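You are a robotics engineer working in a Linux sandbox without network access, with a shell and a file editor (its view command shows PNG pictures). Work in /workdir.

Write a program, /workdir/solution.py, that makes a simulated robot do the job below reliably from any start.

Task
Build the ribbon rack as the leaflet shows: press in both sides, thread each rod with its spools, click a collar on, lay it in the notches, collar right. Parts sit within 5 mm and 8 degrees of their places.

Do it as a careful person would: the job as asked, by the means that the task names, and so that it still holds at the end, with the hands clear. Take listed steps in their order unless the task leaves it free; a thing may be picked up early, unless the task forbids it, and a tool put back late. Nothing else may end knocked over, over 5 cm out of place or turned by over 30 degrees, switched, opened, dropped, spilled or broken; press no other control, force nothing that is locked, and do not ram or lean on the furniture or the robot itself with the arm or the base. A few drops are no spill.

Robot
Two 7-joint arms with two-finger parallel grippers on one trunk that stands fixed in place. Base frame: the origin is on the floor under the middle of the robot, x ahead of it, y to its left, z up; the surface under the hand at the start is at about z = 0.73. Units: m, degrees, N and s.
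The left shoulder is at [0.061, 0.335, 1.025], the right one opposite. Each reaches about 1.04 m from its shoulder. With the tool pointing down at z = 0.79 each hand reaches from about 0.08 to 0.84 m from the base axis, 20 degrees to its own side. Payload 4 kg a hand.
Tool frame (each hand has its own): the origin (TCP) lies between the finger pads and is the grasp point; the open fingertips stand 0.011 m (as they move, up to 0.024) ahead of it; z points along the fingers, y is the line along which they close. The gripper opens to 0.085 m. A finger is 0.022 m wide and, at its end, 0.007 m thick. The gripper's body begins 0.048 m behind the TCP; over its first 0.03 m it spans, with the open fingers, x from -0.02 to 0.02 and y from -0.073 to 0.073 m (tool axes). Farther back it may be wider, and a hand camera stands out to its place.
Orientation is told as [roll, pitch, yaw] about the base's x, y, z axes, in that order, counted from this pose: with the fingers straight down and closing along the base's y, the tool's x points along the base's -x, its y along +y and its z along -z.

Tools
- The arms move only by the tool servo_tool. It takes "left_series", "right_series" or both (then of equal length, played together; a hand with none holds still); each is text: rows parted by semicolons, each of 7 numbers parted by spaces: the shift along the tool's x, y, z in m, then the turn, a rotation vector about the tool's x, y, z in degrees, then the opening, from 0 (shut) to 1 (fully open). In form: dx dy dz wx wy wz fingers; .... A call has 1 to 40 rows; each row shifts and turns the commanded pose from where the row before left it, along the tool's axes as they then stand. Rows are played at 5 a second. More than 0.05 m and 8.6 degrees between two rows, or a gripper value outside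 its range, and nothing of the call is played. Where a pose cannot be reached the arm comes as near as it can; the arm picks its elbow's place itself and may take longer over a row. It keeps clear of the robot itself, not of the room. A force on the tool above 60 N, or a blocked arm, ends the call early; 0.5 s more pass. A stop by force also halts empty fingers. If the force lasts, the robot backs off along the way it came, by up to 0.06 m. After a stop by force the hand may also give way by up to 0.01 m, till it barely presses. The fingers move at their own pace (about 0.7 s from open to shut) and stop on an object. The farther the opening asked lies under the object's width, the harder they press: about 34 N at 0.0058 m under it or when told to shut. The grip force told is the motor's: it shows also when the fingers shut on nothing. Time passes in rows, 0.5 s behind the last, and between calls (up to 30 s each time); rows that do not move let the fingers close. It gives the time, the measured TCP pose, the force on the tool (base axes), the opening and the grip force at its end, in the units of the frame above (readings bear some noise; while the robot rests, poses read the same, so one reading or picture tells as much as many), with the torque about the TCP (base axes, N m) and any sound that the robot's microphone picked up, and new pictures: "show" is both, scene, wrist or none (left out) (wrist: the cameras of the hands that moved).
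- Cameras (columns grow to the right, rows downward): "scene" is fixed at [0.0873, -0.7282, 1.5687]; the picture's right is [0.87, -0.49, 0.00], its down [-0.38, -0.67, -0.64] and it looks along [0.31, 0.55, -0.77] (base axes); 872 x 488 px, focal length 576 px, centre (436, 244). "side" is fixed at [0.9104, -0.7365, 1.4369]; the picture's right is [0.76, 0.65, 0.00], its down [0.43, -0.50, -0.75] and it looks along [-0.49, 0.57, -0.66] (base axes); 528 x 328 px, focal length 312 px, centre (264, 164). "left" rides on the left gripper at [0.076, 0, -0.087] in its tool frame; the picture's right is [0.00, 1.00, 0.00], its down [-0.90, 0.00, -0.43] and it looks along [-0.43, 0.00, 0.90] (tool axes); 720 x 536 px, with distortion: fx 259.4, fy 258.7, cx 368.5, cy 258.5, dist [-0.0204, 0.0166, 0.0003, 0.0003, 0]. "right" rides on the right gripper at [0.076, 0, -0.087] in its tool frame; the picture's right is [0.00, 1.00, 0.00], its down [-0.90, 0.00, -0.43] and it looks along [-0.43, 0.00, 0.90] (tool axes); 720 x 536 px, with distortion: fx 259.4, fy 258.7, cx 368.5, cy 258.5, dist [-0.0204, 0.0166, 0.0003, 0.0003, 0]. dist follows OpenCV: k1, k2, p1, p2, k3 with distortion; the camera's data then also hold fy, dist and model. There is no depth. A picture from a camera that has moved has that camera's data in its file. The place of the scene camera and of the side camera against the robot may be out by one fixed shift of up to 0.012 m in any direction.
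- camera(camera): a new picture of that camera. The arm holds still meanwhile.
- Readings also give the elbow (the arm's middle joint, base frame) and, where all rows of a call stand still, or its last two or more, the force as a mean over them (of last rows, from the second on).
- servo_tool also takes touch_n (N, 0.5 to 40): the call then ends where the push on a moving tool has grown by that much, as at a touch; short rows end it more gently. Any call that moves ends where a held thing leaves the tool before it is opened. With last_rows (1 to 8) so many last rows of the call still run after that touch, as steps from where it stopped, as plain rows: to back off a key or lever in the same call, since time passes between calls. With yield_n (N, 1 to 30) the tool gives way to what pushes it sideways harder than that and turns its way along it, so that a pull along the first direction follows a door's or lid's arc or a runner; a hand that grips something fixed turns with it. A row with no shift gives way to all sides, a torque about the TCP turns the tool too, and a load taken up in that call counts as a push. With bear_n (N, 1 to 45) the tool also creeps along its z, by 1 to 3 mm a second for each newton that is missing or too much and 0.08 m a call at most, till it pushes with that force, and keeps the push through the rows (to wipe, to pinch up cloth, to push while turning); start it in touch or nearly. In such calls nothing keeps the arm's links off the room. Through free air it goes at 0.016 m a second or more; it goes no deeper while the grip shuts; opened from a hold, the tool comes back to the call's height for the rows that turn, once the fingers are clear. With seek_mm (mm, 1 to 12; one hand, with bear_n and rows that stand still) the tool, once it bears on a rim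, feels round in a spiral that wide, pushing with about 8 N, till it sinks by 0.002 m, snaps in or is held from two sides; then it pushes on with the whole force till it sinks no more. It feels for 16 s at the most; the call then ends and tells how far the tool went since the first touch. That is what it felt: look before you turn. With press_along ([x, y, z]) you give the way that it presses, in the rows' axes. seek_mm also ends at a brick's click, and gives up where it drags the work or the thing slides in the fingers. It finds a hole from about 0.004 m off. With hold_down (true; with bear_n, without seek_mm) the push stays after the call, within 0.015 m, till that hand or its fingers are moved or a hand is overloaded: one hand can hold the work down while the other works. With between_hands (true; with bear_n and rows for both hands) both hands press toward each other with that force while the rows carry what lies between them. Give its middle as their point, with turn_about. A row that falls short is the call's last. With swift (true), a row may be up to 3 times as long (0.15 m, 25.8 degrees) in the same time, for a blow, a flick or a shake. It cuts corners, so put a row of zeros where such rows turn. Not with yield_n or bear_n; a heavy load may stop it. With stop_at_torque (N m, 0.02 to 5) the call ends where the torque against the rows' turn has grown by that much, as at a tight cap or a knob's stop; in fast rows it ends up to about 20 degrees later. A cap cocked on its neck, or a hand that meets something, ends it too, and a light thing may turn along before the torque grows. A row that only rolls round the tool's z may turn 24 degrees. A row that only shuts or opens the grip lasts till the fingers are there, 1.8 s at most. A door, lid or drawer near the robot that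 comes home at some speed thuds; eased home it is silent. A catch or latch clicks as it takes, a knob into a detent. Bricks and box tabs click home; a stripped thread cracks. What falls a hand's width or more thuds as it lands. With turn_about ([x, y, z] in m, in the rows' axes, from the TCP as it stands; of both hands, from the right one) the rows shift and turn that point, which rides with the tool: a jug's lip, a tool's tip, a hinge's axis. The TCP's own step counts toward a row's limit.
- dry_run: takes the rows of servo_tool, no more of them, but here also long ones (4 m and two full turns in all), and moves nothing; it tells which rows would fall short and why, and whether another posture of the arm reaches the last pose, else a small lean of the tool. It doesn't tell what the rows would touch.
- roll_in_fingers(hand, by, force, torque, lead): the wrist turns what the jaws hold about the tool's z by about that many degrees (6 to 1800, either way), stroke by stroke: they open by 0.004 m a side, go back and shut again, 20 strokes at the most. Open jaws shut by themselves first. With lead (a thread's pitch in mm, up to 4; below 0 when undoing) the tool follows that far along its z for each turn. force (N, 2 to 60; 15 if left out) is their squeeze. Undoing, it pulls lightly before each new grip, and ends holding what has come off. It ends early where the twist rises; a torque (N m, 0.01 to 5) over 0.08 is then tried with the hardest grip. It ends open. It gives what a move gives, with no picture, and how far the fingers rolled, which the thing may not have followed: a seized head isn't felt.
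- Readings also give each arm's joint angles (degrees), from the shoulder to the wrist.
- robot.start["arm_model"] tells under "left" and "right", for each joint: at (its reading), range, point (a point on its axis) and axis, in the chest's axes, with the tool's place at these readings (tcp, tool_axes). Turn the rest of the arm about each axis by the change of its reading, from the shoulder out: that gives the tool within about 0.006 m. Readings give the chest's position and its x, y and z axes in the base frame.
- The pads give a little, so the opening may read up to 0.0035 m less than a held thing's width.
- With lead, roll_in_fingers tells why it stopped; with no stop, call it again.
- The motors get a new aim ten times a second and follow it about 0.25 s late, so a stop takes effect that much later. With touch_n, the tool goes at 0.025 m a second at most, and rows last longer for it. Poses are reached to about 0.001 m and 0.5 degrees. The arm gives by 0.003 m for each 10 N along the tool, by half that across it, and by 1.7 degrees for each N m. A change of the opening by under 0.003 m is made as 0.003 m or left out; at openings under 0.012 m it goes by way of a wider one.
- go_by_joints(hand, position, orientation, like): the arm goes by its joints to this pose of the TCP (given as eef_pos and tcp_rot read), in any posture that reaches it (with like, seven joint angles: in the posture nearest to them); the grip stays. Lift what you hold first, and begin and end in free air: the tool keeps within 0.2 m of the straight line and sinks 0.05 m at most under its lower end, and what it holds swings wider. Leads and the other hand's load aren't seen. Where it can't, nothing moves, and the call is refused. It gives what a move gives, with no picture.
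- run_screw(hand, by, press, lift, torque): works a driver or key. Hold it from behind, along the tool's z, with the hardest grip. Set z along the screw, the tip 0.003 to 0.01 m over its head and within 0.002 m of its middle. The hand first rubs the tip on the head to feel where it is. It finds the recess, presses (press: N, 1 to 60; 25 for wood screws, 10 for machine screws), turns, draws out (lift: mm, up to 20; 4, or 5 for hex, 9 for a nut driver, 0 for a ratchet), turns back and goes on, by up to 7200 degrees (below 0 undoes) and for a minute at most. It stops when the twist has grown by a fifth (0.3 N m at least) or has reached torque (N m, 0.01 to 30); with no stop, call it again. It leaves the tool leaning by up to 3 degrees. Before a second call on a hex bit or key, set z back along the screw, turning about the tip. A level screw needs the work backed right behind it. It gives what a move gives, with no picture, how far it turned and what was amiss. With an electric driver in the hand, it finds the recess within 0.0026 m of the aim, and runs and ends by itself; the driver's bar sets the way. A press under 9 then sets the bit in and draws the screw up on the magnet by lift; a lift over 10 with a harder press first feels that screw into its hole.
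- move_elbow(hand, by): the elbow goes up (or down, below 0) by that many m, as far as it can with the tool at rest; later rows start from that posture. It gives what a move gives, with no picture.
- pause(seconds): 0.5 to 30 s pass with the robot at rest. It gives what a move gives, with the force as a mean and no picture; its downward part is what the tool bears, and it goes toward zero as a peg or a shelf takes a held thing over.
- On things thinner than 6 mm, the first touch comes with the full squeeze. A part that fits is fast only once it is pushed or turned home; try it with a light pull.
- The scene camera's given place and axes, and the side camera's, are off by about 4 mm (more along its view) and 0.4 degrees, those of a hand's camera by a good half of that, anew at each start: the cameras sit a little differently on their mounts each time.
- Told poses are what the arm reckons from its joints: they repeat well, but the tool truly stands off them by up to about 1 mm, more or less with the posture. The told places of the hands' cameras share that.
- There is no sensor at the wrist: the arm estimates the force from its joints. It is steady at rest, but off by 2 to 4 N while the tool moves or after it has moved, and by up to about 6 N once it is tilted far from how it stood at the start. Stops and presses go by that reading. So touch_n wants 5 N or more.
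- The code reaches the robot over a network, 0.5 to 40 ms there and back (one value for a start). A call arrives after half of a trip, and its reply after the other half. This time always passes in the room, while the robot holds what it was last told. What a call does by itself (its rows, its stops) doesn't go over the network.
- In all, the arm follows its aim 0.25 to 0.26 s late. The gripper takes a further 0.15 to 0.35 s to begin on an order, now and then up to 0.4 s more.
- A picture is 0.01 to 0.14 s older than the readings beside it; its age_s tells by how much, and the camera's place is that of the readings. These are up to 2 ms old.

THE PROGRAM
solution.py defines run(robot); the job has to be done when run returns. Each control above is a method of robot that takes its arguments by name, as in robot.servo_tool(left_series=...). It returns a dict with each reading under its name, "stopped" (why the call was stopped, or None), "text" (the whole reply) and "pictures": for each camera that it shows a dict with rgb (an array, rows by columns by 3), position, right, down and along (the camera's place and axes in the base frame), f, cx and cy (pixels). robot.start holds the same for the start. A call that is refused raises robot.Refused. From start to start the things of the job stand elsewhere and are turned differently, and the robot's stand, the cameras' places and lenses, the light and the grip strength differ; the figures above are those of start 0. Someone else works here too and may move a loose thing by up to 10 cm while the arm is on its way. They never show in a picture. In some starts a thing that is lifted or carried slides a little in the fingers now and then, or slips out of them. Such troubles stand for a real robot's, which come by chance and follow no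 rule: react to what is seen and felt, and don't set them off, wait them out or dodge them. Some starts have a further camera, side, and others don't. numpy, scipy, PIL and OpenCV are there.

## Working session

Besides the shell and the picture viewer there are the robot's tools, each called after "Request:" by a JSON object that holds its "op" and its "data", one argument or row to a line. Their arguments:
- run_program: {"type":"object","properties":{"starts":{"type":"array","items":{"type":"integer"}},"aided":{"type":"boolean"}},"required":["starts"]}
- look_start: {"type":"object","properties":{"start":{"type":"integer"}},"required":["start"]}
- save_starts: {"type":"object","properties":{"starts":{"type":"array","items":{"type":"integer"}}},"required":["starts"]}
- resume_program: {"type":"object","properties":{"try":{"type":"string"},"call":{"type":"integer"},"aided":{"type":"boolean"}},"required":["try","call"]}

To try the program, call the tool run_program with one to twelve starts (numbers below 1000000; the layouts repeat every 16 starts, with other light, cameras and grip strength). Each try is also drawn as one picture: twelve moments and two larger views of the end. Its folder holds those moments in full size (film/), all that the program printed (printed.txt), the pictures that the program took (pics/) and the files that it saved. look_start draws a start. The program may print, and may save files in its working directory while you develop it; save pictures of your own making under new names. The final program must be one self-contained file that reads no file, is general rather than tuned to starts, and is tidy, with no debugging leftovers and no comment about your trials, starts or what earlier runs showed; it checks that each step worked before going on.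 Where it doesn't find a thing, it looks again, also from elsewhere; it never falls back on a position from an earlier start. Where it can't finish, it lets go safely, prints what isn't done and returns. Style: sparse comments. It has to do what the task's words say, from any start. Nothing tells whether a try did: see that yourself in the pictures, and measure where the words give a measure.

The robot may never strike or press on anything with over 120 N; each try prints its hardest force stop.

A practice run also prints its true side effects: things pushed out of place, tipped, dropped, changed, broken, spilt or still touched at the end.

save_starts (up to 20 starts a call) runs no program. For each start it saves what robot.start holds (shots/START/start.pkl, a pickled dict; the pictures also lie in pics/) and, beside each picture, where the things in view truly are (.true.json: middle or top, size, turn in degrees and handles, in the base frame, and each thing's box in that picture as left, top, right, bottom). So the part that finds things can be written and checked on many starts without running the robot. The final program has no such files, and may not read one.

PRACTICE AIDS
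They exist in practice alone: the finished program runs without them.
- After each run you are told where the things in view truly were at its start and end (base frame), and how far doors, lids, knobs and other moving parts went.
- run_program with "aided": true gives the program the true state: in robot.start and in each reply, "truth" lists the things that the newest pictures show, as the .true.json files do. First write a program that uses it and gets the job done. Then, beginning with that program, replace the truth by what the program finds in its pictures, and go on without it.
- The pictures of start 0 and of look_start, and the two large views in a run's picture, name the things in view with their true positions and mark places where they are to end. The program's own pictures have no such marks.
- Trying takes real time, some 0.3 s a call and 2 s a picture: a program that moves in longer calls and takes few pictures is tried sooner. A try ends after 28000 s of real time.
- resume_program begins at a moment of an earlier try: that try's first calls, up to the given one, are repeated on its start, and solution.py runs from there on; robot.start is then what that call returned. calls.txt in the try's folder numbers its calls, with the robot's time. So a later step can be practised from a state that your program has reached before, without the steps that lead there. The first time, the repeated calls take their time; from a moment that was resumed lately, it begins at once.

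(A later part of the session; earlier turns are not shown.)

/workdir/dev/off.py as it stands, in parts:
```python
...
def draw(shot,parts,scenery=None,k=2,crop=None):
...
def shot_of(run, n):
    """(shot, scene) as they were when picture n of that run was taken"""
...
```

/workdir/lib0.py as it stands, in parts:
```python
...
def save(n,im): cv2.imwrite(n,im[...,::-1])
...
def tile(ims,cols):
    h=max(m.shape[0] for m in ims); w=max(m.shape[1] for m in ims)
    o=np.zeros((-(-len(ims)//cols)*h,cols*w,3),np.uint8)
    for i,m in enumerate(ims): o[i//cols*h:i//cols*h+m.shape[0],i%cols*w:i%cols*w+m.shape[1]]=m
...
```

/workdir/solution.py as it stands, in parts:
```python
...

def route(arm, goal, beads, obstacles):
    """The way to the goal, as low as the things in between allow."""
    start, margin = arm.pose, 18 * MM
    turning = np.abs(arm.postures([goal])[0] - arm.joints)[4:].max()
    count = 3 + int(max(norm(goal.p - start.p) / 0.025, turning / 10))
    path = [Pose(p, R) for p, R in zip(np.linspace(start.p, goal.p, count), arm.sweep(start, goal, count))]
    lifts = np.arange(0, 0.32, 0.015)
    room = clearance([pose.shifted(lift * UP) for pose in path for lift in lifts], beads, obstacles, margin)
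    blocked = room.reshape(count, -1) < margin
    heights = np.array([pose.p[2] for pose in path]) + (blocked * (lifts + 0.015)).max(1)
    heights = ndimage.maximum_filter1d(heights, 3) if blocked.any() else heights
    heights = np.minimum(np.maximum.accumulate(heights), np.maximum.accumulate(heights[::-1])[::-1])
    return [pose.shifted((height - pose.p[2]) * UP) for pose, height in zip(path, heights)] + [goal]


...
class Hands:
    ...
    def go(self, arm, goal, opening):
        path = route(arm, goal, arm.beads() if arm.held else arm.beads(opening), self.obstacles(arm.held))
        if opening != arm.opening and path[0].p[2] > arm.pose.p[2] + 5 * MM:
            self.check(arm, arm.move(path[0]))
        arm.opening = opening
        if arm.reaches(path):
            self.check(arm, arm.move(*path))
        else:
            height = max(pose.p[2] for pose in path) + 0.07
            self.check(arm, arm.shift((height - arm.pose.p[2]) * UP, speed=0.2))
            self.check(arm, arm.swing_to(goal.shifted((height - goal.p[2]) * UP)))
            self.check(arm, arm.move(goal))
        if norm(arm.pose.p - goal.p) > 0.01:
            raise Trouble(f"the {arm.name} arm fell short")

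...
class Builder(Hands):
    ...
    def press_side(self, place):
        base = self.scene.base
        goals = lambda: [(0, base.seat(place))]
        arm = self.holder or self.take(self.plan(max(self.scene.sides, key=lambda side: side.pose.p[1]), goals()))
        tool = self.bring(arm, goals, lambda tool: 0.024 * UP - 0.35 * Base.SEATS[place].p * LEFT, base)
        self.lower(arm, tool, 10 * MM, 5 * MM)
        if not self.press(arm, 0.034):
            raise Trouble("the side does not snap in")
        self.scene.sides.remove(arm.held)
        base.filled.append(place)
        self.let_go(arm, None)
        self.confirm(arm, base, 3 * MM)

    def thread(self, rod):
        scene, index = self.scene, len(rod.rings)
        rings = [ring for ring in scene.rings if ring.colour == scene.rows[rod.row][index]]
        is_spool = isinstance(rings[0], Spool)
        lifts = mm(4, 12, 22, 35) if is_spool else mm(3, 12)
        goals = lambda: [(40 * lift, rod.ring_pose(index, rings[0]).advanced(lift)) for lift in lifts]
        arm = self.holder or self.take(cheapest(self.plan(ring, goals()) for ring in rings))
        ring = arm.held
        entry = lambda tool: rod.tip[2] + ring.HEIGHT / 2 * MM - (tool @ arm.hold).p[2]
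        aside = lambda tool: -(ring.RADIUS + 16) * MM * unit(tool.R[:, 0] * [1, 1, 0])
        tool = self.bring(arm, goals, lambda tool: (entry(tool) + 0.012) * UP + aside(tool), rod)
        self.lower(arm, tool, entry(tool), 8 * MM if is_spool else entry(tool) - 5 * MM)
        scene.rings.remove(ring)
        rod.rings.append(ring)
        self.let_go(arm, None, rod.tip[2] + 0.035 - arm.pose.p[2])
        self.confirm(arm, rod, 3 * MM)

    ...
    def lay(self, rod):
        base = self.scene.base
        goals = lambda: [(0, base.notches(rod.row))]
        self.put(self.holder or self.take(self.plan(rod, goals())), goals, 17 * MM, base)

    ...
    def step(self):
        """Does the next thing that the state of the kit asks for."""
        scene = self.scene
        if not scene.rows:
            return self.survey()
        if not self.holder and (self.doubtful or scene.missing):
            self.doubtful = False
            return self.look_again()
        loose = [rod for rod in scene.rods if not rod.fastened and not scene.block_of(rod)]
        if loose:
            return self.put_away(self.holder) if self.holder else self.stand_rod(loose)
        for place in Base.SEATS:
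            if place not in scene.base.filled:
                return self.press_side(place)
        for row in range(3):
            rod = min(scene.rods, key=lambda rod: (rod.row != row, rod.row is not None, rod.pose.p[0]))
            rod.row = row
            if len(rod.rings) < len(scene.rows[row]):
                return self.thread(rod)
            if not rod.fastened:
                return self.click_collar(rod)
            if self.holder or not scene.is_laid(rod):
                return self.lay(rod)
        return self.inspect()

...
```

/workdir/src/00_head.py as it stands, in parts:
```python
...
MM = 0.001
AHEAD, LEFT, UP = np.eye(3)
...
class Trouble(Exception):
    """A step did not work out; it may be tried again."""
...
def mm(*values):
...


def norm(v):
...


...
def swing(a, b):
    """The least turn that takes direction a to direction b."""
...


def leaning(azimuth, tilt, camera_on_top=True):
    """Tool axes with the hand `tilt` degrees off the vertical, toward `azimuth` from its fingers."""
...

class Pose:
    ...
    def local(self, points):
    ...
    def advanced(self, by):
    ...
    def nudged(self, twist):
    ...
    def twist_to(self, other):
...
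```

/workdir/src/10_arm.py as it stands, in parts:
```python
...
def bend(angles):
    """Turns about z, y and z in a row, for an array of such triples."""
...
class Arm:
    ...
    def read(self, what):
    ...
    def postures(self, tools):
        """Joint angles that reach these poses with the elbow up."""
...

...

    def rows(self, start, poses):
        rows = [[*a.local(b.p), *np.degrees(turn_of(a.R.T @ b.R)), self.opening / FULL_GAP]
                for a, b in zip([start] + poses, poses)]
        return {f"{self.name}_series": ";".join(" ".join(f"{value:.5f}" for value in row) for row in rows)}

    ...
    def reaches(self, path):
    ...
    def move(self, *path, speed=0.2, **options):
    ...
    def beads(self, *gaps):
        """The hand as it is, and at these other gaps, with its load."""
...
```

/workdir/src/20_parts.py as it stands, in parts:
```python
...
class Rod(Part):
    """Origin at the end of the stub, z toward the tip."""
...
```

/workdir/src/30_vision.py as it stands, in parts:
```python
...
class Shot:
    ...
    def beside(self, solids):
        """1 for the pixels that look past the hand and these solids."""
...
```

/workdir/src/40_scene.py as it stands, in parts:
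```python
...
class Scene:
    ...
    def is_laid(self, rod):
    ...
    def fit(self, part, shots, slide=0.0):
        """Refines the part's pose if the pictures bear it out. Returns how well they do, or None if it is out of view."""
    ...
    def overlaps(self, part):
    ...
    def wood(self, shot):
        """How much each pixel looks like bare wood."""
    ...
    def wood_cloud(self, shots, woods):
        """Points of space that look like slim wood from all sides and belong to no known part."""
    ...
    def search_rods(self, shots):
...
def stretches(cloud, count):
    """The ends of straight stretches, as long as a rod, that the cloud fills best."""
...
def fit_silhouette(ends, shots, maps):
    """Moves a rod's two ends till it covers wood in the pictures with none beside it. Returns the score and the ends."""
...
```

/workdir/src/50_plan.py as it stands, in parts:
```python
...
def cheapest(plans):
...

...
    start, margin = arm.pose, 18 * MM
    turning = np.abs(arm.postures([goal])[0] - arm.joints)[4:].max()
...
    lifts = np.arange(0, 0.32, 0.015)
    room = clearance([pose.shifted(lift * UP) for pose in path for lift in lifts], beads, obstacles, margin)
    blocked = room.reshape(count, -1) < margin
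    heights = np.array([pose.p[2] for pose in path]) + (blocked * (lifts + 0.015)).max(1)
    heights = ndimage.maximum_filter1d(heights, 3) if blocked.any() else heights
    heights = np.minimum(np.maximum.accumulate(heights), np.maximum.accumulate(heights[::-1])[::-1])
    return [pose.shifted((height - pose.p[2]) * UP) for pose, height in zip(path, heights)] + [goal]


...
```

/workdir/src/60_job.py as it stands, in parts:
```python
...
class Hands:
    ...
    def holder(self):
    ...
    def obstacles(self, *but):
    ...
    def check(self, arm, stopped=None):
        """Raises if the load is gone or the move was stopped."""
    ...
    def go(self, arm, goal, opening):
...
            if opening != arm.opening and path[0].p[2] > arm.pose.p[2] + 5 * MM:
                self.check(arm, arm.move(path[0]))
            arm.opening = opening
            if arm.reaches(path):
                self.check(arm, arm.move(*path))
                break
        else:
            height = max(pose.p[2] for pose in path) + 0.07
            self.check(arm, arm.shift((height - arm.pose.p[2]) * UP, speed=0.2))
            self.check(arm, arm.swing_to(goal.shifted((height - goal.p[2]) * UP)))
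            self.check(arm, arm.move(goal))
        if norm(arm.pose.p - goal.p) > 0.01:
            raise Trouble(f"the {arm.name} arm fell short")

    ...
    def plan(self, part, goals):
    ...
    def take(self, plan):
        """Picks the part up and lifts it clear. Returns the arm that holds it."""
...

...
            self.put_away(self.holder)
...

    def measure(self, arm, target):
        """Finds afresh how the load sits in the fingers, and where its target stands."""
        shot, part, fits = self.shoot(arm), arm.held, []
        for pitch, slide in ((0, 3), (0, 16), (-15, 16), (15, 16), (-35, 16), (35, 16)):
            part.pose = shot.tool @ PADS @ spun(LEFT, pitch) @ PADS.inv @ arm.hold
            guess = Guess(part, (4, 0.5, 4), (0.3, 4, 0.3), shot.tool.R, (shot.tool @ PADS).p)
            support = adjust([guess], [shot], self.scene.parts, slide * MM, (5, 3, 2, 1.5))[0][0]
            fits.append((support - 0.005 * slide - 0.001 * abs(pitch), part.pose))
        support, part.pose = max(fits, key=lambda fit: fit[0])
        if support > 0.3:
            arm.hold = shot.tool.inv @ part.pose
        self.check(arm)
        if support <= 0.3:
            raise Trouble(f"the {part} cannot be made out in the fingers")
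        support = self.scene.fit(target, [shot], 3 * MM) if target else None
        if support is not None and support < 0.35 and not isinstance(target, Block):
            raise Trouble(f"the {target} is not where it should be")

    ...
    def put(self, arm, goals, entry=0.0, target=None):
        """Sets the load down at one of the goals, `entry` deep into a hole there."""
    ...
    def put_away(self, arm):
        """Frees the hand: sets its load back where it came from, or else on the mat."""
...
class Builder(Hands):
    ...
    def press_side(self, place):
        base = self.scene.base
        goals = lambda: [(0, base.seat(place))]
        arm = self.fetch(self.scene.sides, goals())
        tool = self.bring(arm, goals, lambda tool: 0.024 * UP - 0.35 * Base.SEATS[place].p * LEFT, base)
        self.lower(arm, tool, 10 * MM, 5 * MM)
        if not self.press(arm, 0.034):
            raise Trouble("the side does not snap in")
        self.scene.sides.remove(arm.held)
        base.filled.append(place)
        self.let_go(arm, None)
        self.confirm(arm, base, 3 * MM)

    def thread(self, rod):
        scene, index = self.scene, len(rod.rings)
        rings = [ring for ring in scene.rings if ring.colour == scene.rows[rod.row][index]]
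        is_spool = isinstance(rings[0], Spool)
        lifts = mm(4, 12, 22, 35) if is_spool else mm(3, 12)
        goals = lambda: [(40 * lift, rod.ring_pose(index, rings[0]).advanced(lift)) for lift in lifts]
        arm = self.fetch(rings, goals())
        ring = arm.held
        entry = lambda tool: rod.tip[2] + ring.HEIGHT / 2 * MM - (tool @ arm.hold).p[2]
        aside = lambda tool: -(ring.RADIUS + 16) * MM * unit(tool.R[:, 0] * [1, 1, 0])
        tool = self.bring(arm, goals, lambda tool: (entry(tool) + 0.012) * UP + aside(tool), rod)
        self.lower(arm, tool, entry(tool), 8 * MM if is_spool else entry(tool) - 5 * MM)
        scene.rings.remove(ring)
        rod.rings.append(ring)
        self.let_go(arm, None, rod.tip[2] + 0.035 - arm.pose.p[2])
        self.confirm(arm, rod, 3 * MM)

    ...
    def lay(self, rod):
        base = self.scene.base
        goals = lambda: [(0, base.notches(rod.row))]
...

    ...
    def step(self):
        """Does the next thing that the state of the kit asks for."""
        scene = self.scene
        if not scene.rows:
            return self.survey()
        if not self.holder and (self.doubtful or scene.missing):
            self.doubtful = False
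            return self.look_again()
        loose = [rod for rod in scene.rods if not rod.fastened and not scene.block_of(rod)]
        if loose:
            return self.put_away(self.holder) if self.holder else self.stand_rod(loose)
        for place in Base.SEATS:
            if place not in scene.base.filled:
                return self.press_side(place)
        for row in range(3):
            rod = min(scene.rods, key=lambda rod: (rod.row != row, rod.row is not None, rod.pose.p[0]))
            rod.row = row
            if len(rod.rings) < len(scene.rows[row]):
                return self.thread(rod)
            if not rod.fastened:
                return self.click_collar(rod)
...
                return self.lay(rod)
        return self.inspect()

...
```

```bash
cd /workdir && python3 - <<'EOF'
def sub(path, a, b, count=1):
    s = open(path).read(); assert a in s, (path, a); open(path, 'w').write(s.replace(a, b, count))
f='src/10_arm.py'
s=open(f).read()
a,b=s.index('    def sweep('),s.index('    def rows(')
s=s[:a]+'''    def sweep(self, goal, count):
        """The tool's poses if all joints turned evenly from here to the goal."""
        joints = self.joints
        for i in (1, 5):
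            if joints[i] < 0:
                joints[i - 1:i + 2] = (joints[i - 1:i + 2] * [1, -1, 1] + [360, 180, 360]) % 360 - 180
        q = np.linspace(joints, self.postures([goal])[0], count)
        upper = bend(q[:, :3])
        fore = upper @ bend(q[:, 2:5] * [0, 1, 0])
        hand = fore @ bend(q[:, 4:] + [0, 0, 180])
        poses = list(map(Pose, self.shoulder + np.stack([upper, fore, hand], -1)[:, :, 2] @ self.lengths, hand))
        errors = np.linspace(poses[0].twist_to(self.pose), poses[-1].twist_to(goal), count)
        return [pose.nudged(error) for pose, error in zip(poses, errors)]

'''+s[b:]
open(f,'w').write(s)
f='src/50_plan.py'
sub(f,'''def route(arm, goal, beads, obstacles):
    """The way to the goal, as low as the things in between allow."""
    start, margin = arm.pose, 18 * MM
    turning = np.abs(arm.postures([goal])[0] - arm.joints)[4:].max()
    count = 3 + int(max(norm(goal.p - start.p) / 0.025, turning / 10))
    path = [Pose(p, R) for p, R in zip(np.linspace(start.p, goal.p, count), arm.sweep(start, goal, count))]
''','''def route(arm, goal, bulge, beads, obstacles):
    """The way to the goal, as low as the things in between allow: straight, or bulging as the joints would go."""
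    start, margin = arm.pose, 18 * MM
    turning = np.abs(arm.postures([goal])[0] - arm.joints)[4:].max()
    count = 3 + int(max(norm(goal.p - start.p) / 0.025, turning / 8))
    path = [Pose(p + bulge * (pose.p - p) * [1, 1, 0], pose.R)
            for p, pose in zip(np.linspace(start.p, goal.p, count), arm.sweep(goal, count))]
''')
f='src/60_job.py'
sub(f,'''        path = route(arm, goal, arm.beads() if arm.held else arm.beads(opening), self.obstacles(arm.held))
        if opening != arm.opening and path[0].p[2] > arm.pose.p[2] + 5 * MM:
            self.check(arm, arm.move(path[0]))
        arm.opening = opening
        if arm.reaches(path):
            self.check(arm, arm.move(*path))
        else:
            height''','''        beads, obstacles = arm.beads() if arm.held else arm.beads(opening), self.obstacles(arm.held)
        for bulge in (0, 0.6, 1.1):
            path = route(arm, goal, bulge, beads, obstacles)
            if opening != arm.opening and path[0].p[2] > arm.pose.p[2] + 5 * MM:
                self.check(arm, arm.move(path[0]))
            arm.opening = opening
            if arm.reaches(path):
                self.check(arm, arm.move(*path))
                break
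        else:
            height''')
sub(f,'''    def measure(self, arm, target):''','''    def fetch(self, parts, goals):
        """Returns the arm that holds one of these parts, taking the handiest if none does."""
        if self.holder and self.holder.held not in parts:
            self.put_away(self.holder)
            raise Trouble("the hand was not free")
        return self.holder or self.take(cheapest(self.plan(part, goals) for part in parts))

    def measure(self, arm, target):''')
sub(f,'self.holder or self.take(self.plan(max(self.scene.sides, key=lambda side: side.pose.p[1]), goals()))','self.fetch(self.scene.sides, goals())')
sub(f,'self.holder or self.take(cheapest(self.plan(ring, goals()) for ring in rings))','self.fetch(rings, goals())')
sub(f,'self.put(self.holder or self.take(self.plan(rod, goals())), goals, 17 * MM, base)','self.put(self.fetch([rod], goals()), goals, 17 * MM, base)')
sub(f,'if self.holder or not scene.is_laid(rod):','if not scene.is_laid(rod) or self.holder and self.holder.held is rod:')
EOF
cat > /tmp/h.py <<'EOF'
exec(open('/workdir/dev/off.py').read())
for run,n in (('012_start4',51),('012_start4',20),('012_start5',89)):
    s,W=shot_of(run,n); a=s.arm
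    g=Pose([.5,.1,.95],leaning(180,20)); P=a.sweep(g,5)
    j=a.joints; print(j, [p.p for p in P][:3], a.pose.p)
EOF
python3 /tmp/h.py; grep -E "search|review|TROUBLE|TAKE" runs/012_start0/log.txt | head -26 | cut -c1-260; grep -B6 "TROUBLE.*should be" runs/012_start1/log.txt | cut -c1-200;  grep -E "search|review" runs/012_start20/log.txt | cut -c1-200
```

```text
[  18.6   53.2  -21.6  122.8 -114.6   51.9    1.8] [array([0.56, 0.09, 0.88]), array([0.45, 0.02, 0.88]), array([0.38, 0.04, 0.85])] [0.56 0.09 0.88]
[-11.5  45.8 -58.3 101.3 -10.7  28.9 -52. ] [array([0.47, 0.04, 0.92]), array([ 0.65, -0.03,  0.89]), array([ 0.74, -0.  ,  0.89])] [0.47 0.04 0.92]
[-151.5  -73.6  123.4   94.1  -32.1   33.3  -59.2] [array([ 0.57, -0.  ,  0.88]), array([ 0.49, -0.01,  0.81]), array([0.47, 0.03, 0.8 ])] [ 0.57 -0.    0.88]
  46.2   search missing rod | rods (array([-69.9, 131.6,   0. ]), array([-69.7, 132.4, 145. ])) (array([ -6., 135.,   4.]), array([ -6., 135., 149.]))
  90.1   review 93/829 69/494 70/559 79/578 49/618 84/413 82/413 78/429 93/591 80/398 85/556 93/555 86/232 85/572 80/386 87/500 89/274 89/197 91/262 85/213 lost rod
  90.1   search rod (array([ -5.2, 136.7,  77.1]), array([ 0., -0.,  1.])) rod None
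  90.1 TROUBLE look_again not found: rod
 130.2   review 81/814 69/616 69/541 68/579 43/629 79/409 79/412 80/402 87/594 67/423 80/563 83/569 84/271 82/580 82/393 79/498 89/232 82/364 85/288 84/276 lost rod
 130.2   search rod (array([ -9.9, 134. ,  76.6]), array([-0.1, -0. ,  1. ])) rod None
 130.2 TROUBLE look_again not found: rod
 163.0   review 93/865 66/535 69/624 77/570 70/592 91/419 85/432 83/425 91/593 83/312 84/571 88/572 79/233 87/583 76/416 88/458 88/266 77/238 85/389 70/197 lost
 163.0   search rod None
 163.0 TROUBLE look_again not found: rod
 210.3   review 82/921 62/633 64/654 64/669 60/623 81/412 80/402 79/398 83/585 71/319 73/468 81/541 78/264 80/597 73/491 81/541 86/299 81/375 81/360 77/298 lost
 210.3   search rod None
 210.3 TROUBLE look_again not found: rod
 243.5   review 91/927 71/427 71/479 72/736 66/671 90/418 87/466 81/458 92/593 78/380 85/579 89/618 76/264 90/570 68/297 86/412 90/242 84/197 86/341 63/180 lost
 243.5   search rod None
 243.5 TROUBLE look_again not found: rod
 286.1   review 75/726 72/556 72/477 53/567 43/639 74/410 75/392 67/427 76/591 64/441 73/490 78/578 84/277 72/529 81/396 72/500 88/204 86/234 84/287 83/232 lost rod
 286.1   search rod (array([ 34.1, 137.2,  64. ]), array([-0.5,  0. ,  0.8])) rod None
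 286.1 TROUBLE look_again not found: rod
 321.3   review 91/865 73/433 74/499 79/657 74/683 82/396 91/383 85/373 91/584 80/199 84/465 95/446 82/289 85/519 77/374 87/427 92/196 89/199 93/198 84/197 lost
 321.3   search rod (array([-10.1, 135. ,  77.8]), array([-0.1, -0. ,  1. ]))
 321.3   TAKE rod [-69.9 132.   73. ] 0.10 right az120 tilt54 cam-0.8 in part [-2.2  6.2 68.6] open 27
 363.0   TAKE rod [ 34.3 136.9  63.6] 0.15 right az338 tilt23 cam-0.4 in part [ 6.4 -1.3 80.6] open 27
 392.2   TAKE rod [-10.1 135.   77.8] 0.11 right az297 tilt53 cam-0.8 in part [ 3.3 -5.7 68.6] open 27
 426.4   TAKE side [   4.4 -124.4   49. ] 1.14 right az344 tilt0 cam-0.0 in part [22. -0. 76.] open 18
 460.5   TAKE side [   4.6 -174.5   48.6] 0.00 right az340 tilt0 cam-0.0 in part [22. -0. 76.] open 26
 195.3   TAKE green spool [-10.3 270.   11. ] 0.22 right az179 tilt38 cam+0.6 in part [-3.7  0.  11.7] open 66
 200.5   shot 22 right bias [-0.   0.9 -0.8] j [ -86.  -69. -118.   72.   33.   42.   47.]
 200.5   fit green spool 96/79 moved [-2.5  0.8 -0. ] tilt 0.0
 213.0   shot 23 right bias [ 0.1  1.  -0.6] j [ -84.  -36. -151.   97.  -28.   50.  102.]
 213.0   fit rod 28/25 moved [0. 0. 0.] tilt 0.0
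 213.0   measure az168 tilt37 cam+0.6 hold [0.1 0.2 0.3] [0.  0.1 0. ] gap 50.0 supports 91/70 91/70 88/70 90/70 43/85 42/86 28/25
 213.0 TROUBLE thread the rod is not where it should be
  37.6   search missing | rods (array([ -6., 135.,   4.]), array([ -6., 135., 149.])) (array([ 94., 135.,   4.]), array([ 94., 135., 149.])) (array([-106.,  135.,    4.]), array([-106.,  135.,  149.])
 542.6   review 66/1440 70/1439 62/583 56/1210 79/397 89/585 80/566 87/487 81/275 lost
 542.6   search
 674.1   review 63/1749 61/666 57/1492 81/422 90/579 78/360 82/469 84/146 lost
 674.1   search rod None
 719.4   review 58/2318 51/681 57/1752 66/399 77/595 63/507 67/436 70/361 lost rod
 719.4   search rod None rod (array([ 94. , 135. ,  76.5]), array([0., 0., 1.]))
 764.4   review 60/2286 59/738 58/1528 68/430 78/591 70/423 75/300 69/300 lost
 764.4   search rod None
 817.6   review 61/2003 56/700 53/1559 75/413 84/594 75/435 80/497 65/298 lost
 817.6   search rod None
 869.3   review 58/1840 54/677 54/1379 66/402 75/593 63/472 70/399 74/298 lost
 869.3   search rod None
 914.4   review 56/1920 54/664 52/1558 71/425 78/584 74/334 78/400 75/252 lost
 914.4   search rod None
 955.1   review 59/1782 54/699 49/1244 73/421 77/592 74/440 73/171 75/298 lost rod
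 955.1   search rod None rod None
```

```bash
cd /workdir && grep -h -B1 "measure.*gap \(49\|50\|29\|30\)" runs/012_start*/log.txt | grep -A1 "fit rod" | grep "fit rod" | awk '{print $4}' | tr '\n' ' ' | cut -c1-900; echo; grep -h "stopped in row" runs/012_start*/log.txt | cut -c1-75 | head -30; python3 -c "
exec(open('dev/off.py').read())
ims=[]
s,W=shot_of('012_start1',23); s.arm.held.pose=s.tool@s.arm.hold; ims.append(draw(s,W.parts,k=2,crop=(s.tool.advanced(.03).p,300)))
s,W=shot_of('012_start20',100); ims.append(draw(s,W.parts,k=3,crop=(W.base.pose.p+[.03,0,.05],300)))
for n in (4,5):
    s,W=shot_of('012_start0',n); ims.append(draw(s,[],k=2,crop=([.52,-.015,.8],300)))
save('v/x.png',tile(ims,2))"
```

```text
65/29 73/49 69/52 72/50 82/63 67/24 70/49 63/13 77/33 71/49 67/56 85/63 79/62 58/36 73/39 60/56 74/54 75/64 82/61 86/63 28/25 63/23 68/48 71/45 70/52 89/63 94/61 64/28 73/37 77/44 76/47 75/63 81/62 45/43 69/37 65/58 77/60 82/42 62/28 65/59 74/48 64/56 83/63 88/61 54/43 73/48 71/49 65/54 91/63 89/63 66/35 68/57 71/54 67/59 80/63 64/33 77/48 68/50 71/52 86/63 81/61 83/63 62/36 68/47 66/50 70/58 88/63 50/38 73/50 65/61 65/63 65/55 78/63 52/45 69/47 63/63 67/60 92/63 52/41 60/49 57/64 69/77 58/67 68/60 88/63 66/28 62/43 79/43 75/53 90/63 83/63 70/25 76/59 73/55 67/56 84/63 71/27 72/53 60/52 73/54 88/63 82/63 

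 409.0      right [  1.  126.8  91.8] F [-1.5  0.4 -1.2] gap 10.9 stopped i
 413.0      right [  1.9 127.3  91.8] F [-1.1 -0.1  0.3] gap 10.9 stopped i
 417.1      right [  0.4 128.4  90.5] F [-1.5  0.1 -1.4] gap 10.9 stopped i
 567.8      left [ -2.1 145.6 104.2] F [-0.9  2.5 -1.4] gap 49.6 stopped in
 571.6      left [ -1.2 144.9 104.1] F [-1.2  0.3 -0.2] gap 49.6 stopped in
 575.4      left [ -1.6 146.2 104.4] F [ 0.4  1.1 -0.7] gap 49.6 stopped in
 579.3      left [ -2.9 145.9 104.4] F [-1.5  1.2 -2.3] gap 49.6 stopped in
 583.1      left [ -3.4 145.7 104.2] F [ 1.3  1.7 -1.8] gap 49.6 stopped in
 586.8      left [ -3.2 143.7 104.6] F [-0.3  2.2 -3. ] gap 49.6 stopped in
 590.8      left [ -1.5 143.7 104.3] F [ 0.6  1.9 -1.7] gap 49.6 stopped in
 594.5      left [ -0.6 145.3 104.1] F [-0.9  1.8 -2.6] gap 49.6 stopped in
 598.3      left [ -0.5 146.7 104.5] F [-0.6  0.2 -0.3] gap 49.6 stopped in
 602.1      left [ -1.7 146.8 104.1] F [-0.2  1.7 -2.3] gap 49.6 stopped in
 605.9      left [ -3.4 147.3 104.4] F [ 0.2  1.4 -1.6] gap 49.6 stopped in
 609.8      left [ -3.4 146.7 104.2] F [-0.1  1.1 -1.5] gap 49.6 stopped in
 613.6      left [ -3.7 145.3 104. ] F [1.3 3.3 0.5] gap 49.6 stopped in ro
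 617.3      left [ -3.7 144.  104.2] F [-0.3  1.8 -2.3] gap 49.6 stopped in
 621.2      left [ -2.8 143.4 104.5] F [ 0.1  1.1 -2.2] gap 49.6 stopped in
 625.0      left [ -1.4 143.3 104.4] F [-1.6  2.6 -2.3] gap 49.6 stopped in
 628.8      left [ -0.9 144.5 104.4] F [ 0.   0.  -2.7] gap 49.6 stopped in
 642.9      left [  -2.1 -269.6  100.3] F [ 1.3  0.9 -3.1] gap 49.6 stopped
 307.6      left [-107.9  135.6  162.2] F [ 0.8 -1.  -0.8] gap 30.0 stopped
```

View /workdir/v/x.png

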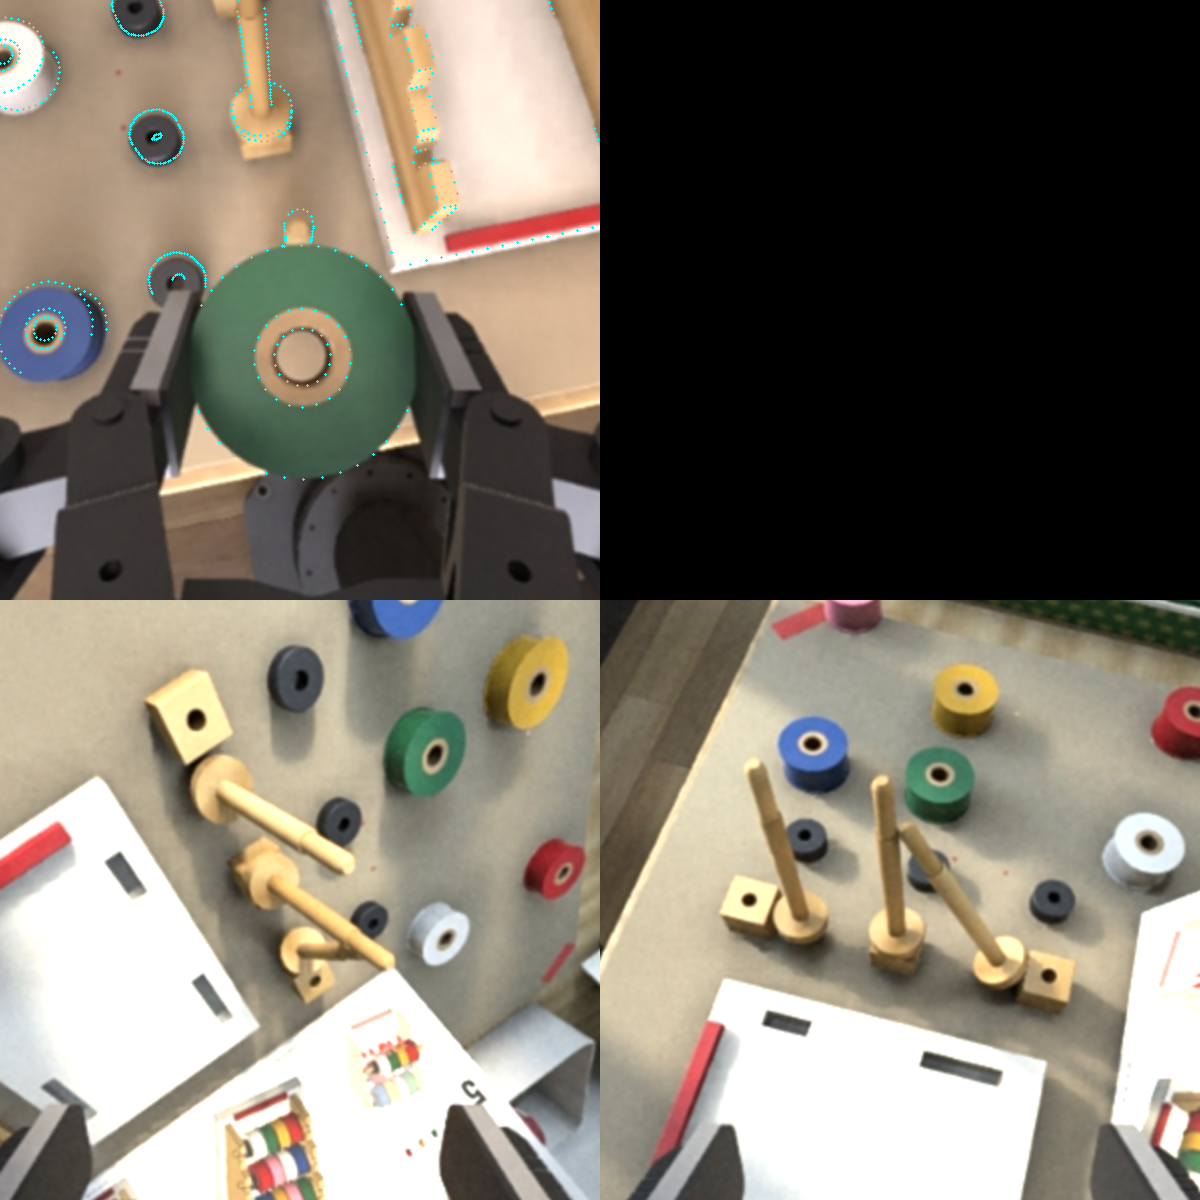

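```bash
cd /workdir && cat > /tmp/i.py <<'EOF'
exec(open('/workdir/dev/off.py').read())
run='012_start0'
S=[shot_of(run,n)[0] for n in range(10)]
for n in (14,17): s,W=shot_of(run,n)
for r in W.rods: r.pose=None
foot,tip=W.kit@mm(74,136,2),W.kit@mm(-5,136,124)
_f=fit_silhouette; _s=Scene.settle_rod
def settle(self,rod,poses,shots):
    r=_s(self,rod,poses,shots); print('   settle',W.kit.local(poses[0].p)*1e3,W.kit.local(poses[0]@mm(0,0,145))*1e3,'->',r and (W.kit.local(r.p)*1e3)); return r
Scene.settle_rod=settle
woods=[W.wood(s) for s in S]; cloud=W.wood_cloud(S,woods); print(len(cloud))
for e in stretches(cloud,16): print((W.kit.local(np.array(e))*1e3).round().ravel())
wooden=[solid for part in W.blocks+W.sides for solid in part.solids]
maps=[np.dstack([cv2.GaussianBlur(w,(0,0),1.5),s.beside(wooden)]) for s,w in zip(S,woods)]
print(fit_silhouette(np.array([foot,tip]),S,maps))
W.search_rods(S)
r=Rod(Pose(foot,swing(UP,tip-foot))); W.rods.append(r); print(W.fit(r,S,3*MM),W.overlaps(r),W.kit.local(r.pose.p)*1e3,W.kit.local(r.tip)*1e3)
save('v/x.png',tile([np.uint8(np.dstack([w*255]*3))[::2,::2] for w in woods],4))
EOF
python3 /tmp/i.py
```

```text
740
[166.  79.  28. 230.  25. 146.]
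[153.  18.   9. 219. -35. 127.]
[204. -36. 141. 163.  26.  17.]
[217. -97. 132. 153. -97.   2.]
[-61. 131.  41. -79. 131. 185.]
[ 165. -118.   23.  229. -140.  151.]
[154.  24.  11. 191. -31. 140.]
[210.  -2. 122. 158.  75.  10.]
[133. 513. -35. 152. 398.  51.]
[193. -21.  71. 106.  47. 164.]
[ -99. -375.   27.   37. -323.   27.]
[272.  62. 217. 209.   7.  99.]
[149. 379.   3. 149. 524.   3.]
[203. 108. 113. 167. 216.  23.]
[201.  46. 112. 288. 103. 213.]
[104. 416.  58. 228. 449. -10.]
(np.float64(0.781229127848283), array([[ 0.59, -0.02,  0.74],
       [ 0.52, -0.01,  0.87]]))
   settle [-68.43 130.51   1.8 ] [-71.32 131.6  146.77] -> None
   settle [ -5.56 131.58   8.23] [-16.1  133.31 152.83] -> None
   settle [231.6  -96.82 153.95] [162.5  -95.49  26.48] -> None
   settle [ 66.62 130.92 -22.63] [ 68.29 131.92 122.36] -> None
   settle [-70.52 126.77 149.62] [-67.81 144.86   5.78] -> None
   settle [208.36 -17.42  46.49] [120.08  29.99 151.29] -> None
   settle [-74.85 138.45 -15.7 ] [-106.75  116.82  124.08] -> None
   settle [-68.51 130.99   1.81] [-71.31 131.82 146.78] -> None
   settle [ -5.38 131.12   8.62] [-16.23 133.5  153.19] -> None
   settle [231.58 -96.57 153.78] [162.13 -95.99  26.5 ] -> None
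   settle [-70.34 126.17 151.14] [-71.37 145.66   7.46] -> None
   settle [ 67.38 129.89 -23.28] [ 65.93 133.08 121.68] -> None
   settle [208.44 -17.37  46.53] [120.19  30.21 151.28] -> None
   settle [-74.85 138.47 -15.77] [-106.88  117.06  124.02] -> None
   settle [-68.51 130.99   1.81] [-71.31 131.82 146.78] -> None
   settle [ -5.06 131.23   8.54] [-16.19 133.51 153.09] -> None
   settle [ 65.09 129.34 -14.52] [ 50.22 139.16 129.39] -> None
   settle [232.18 -96.46 153.65] [161.94 -96.04  26.8 ] -> None
   settle [-70.23 126.13 151.21] [-71.59 145.48   7.52] -> None
   settle [208.32 -17.45  46.78] [120.03  30.29 151.43] -> None
   settle [-74.85 138.47 -15.77] [-106.88  117.06  124.02] -> None
   settle [-68.51 130.99   1.81] [-71.31 131.82 146.78] -> None
   settle [ -5.13 131.48   8.49] [-16.32 133.23 153.05] -> None
   settle [ 65.02 129.92 -14.91] [ 51.03 137.6  129.21] -> None
   settle [232.18 -96.46 153.65] [161.94 -96.04  26.8 ] -> None
   settle [-70.33 126.08 151.16] [-71.59 145.48   7.47] -> None
   settle [208.32 -17.45  46.78] [120.03  30.29 151.43] -> None
   settle [-74.85 138.47 -15.77] [-106.88  117.06  124.02] -> None
0.499209081558634 False [ 74. 136.   2.] [ -4.81 136.   123.71]
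```

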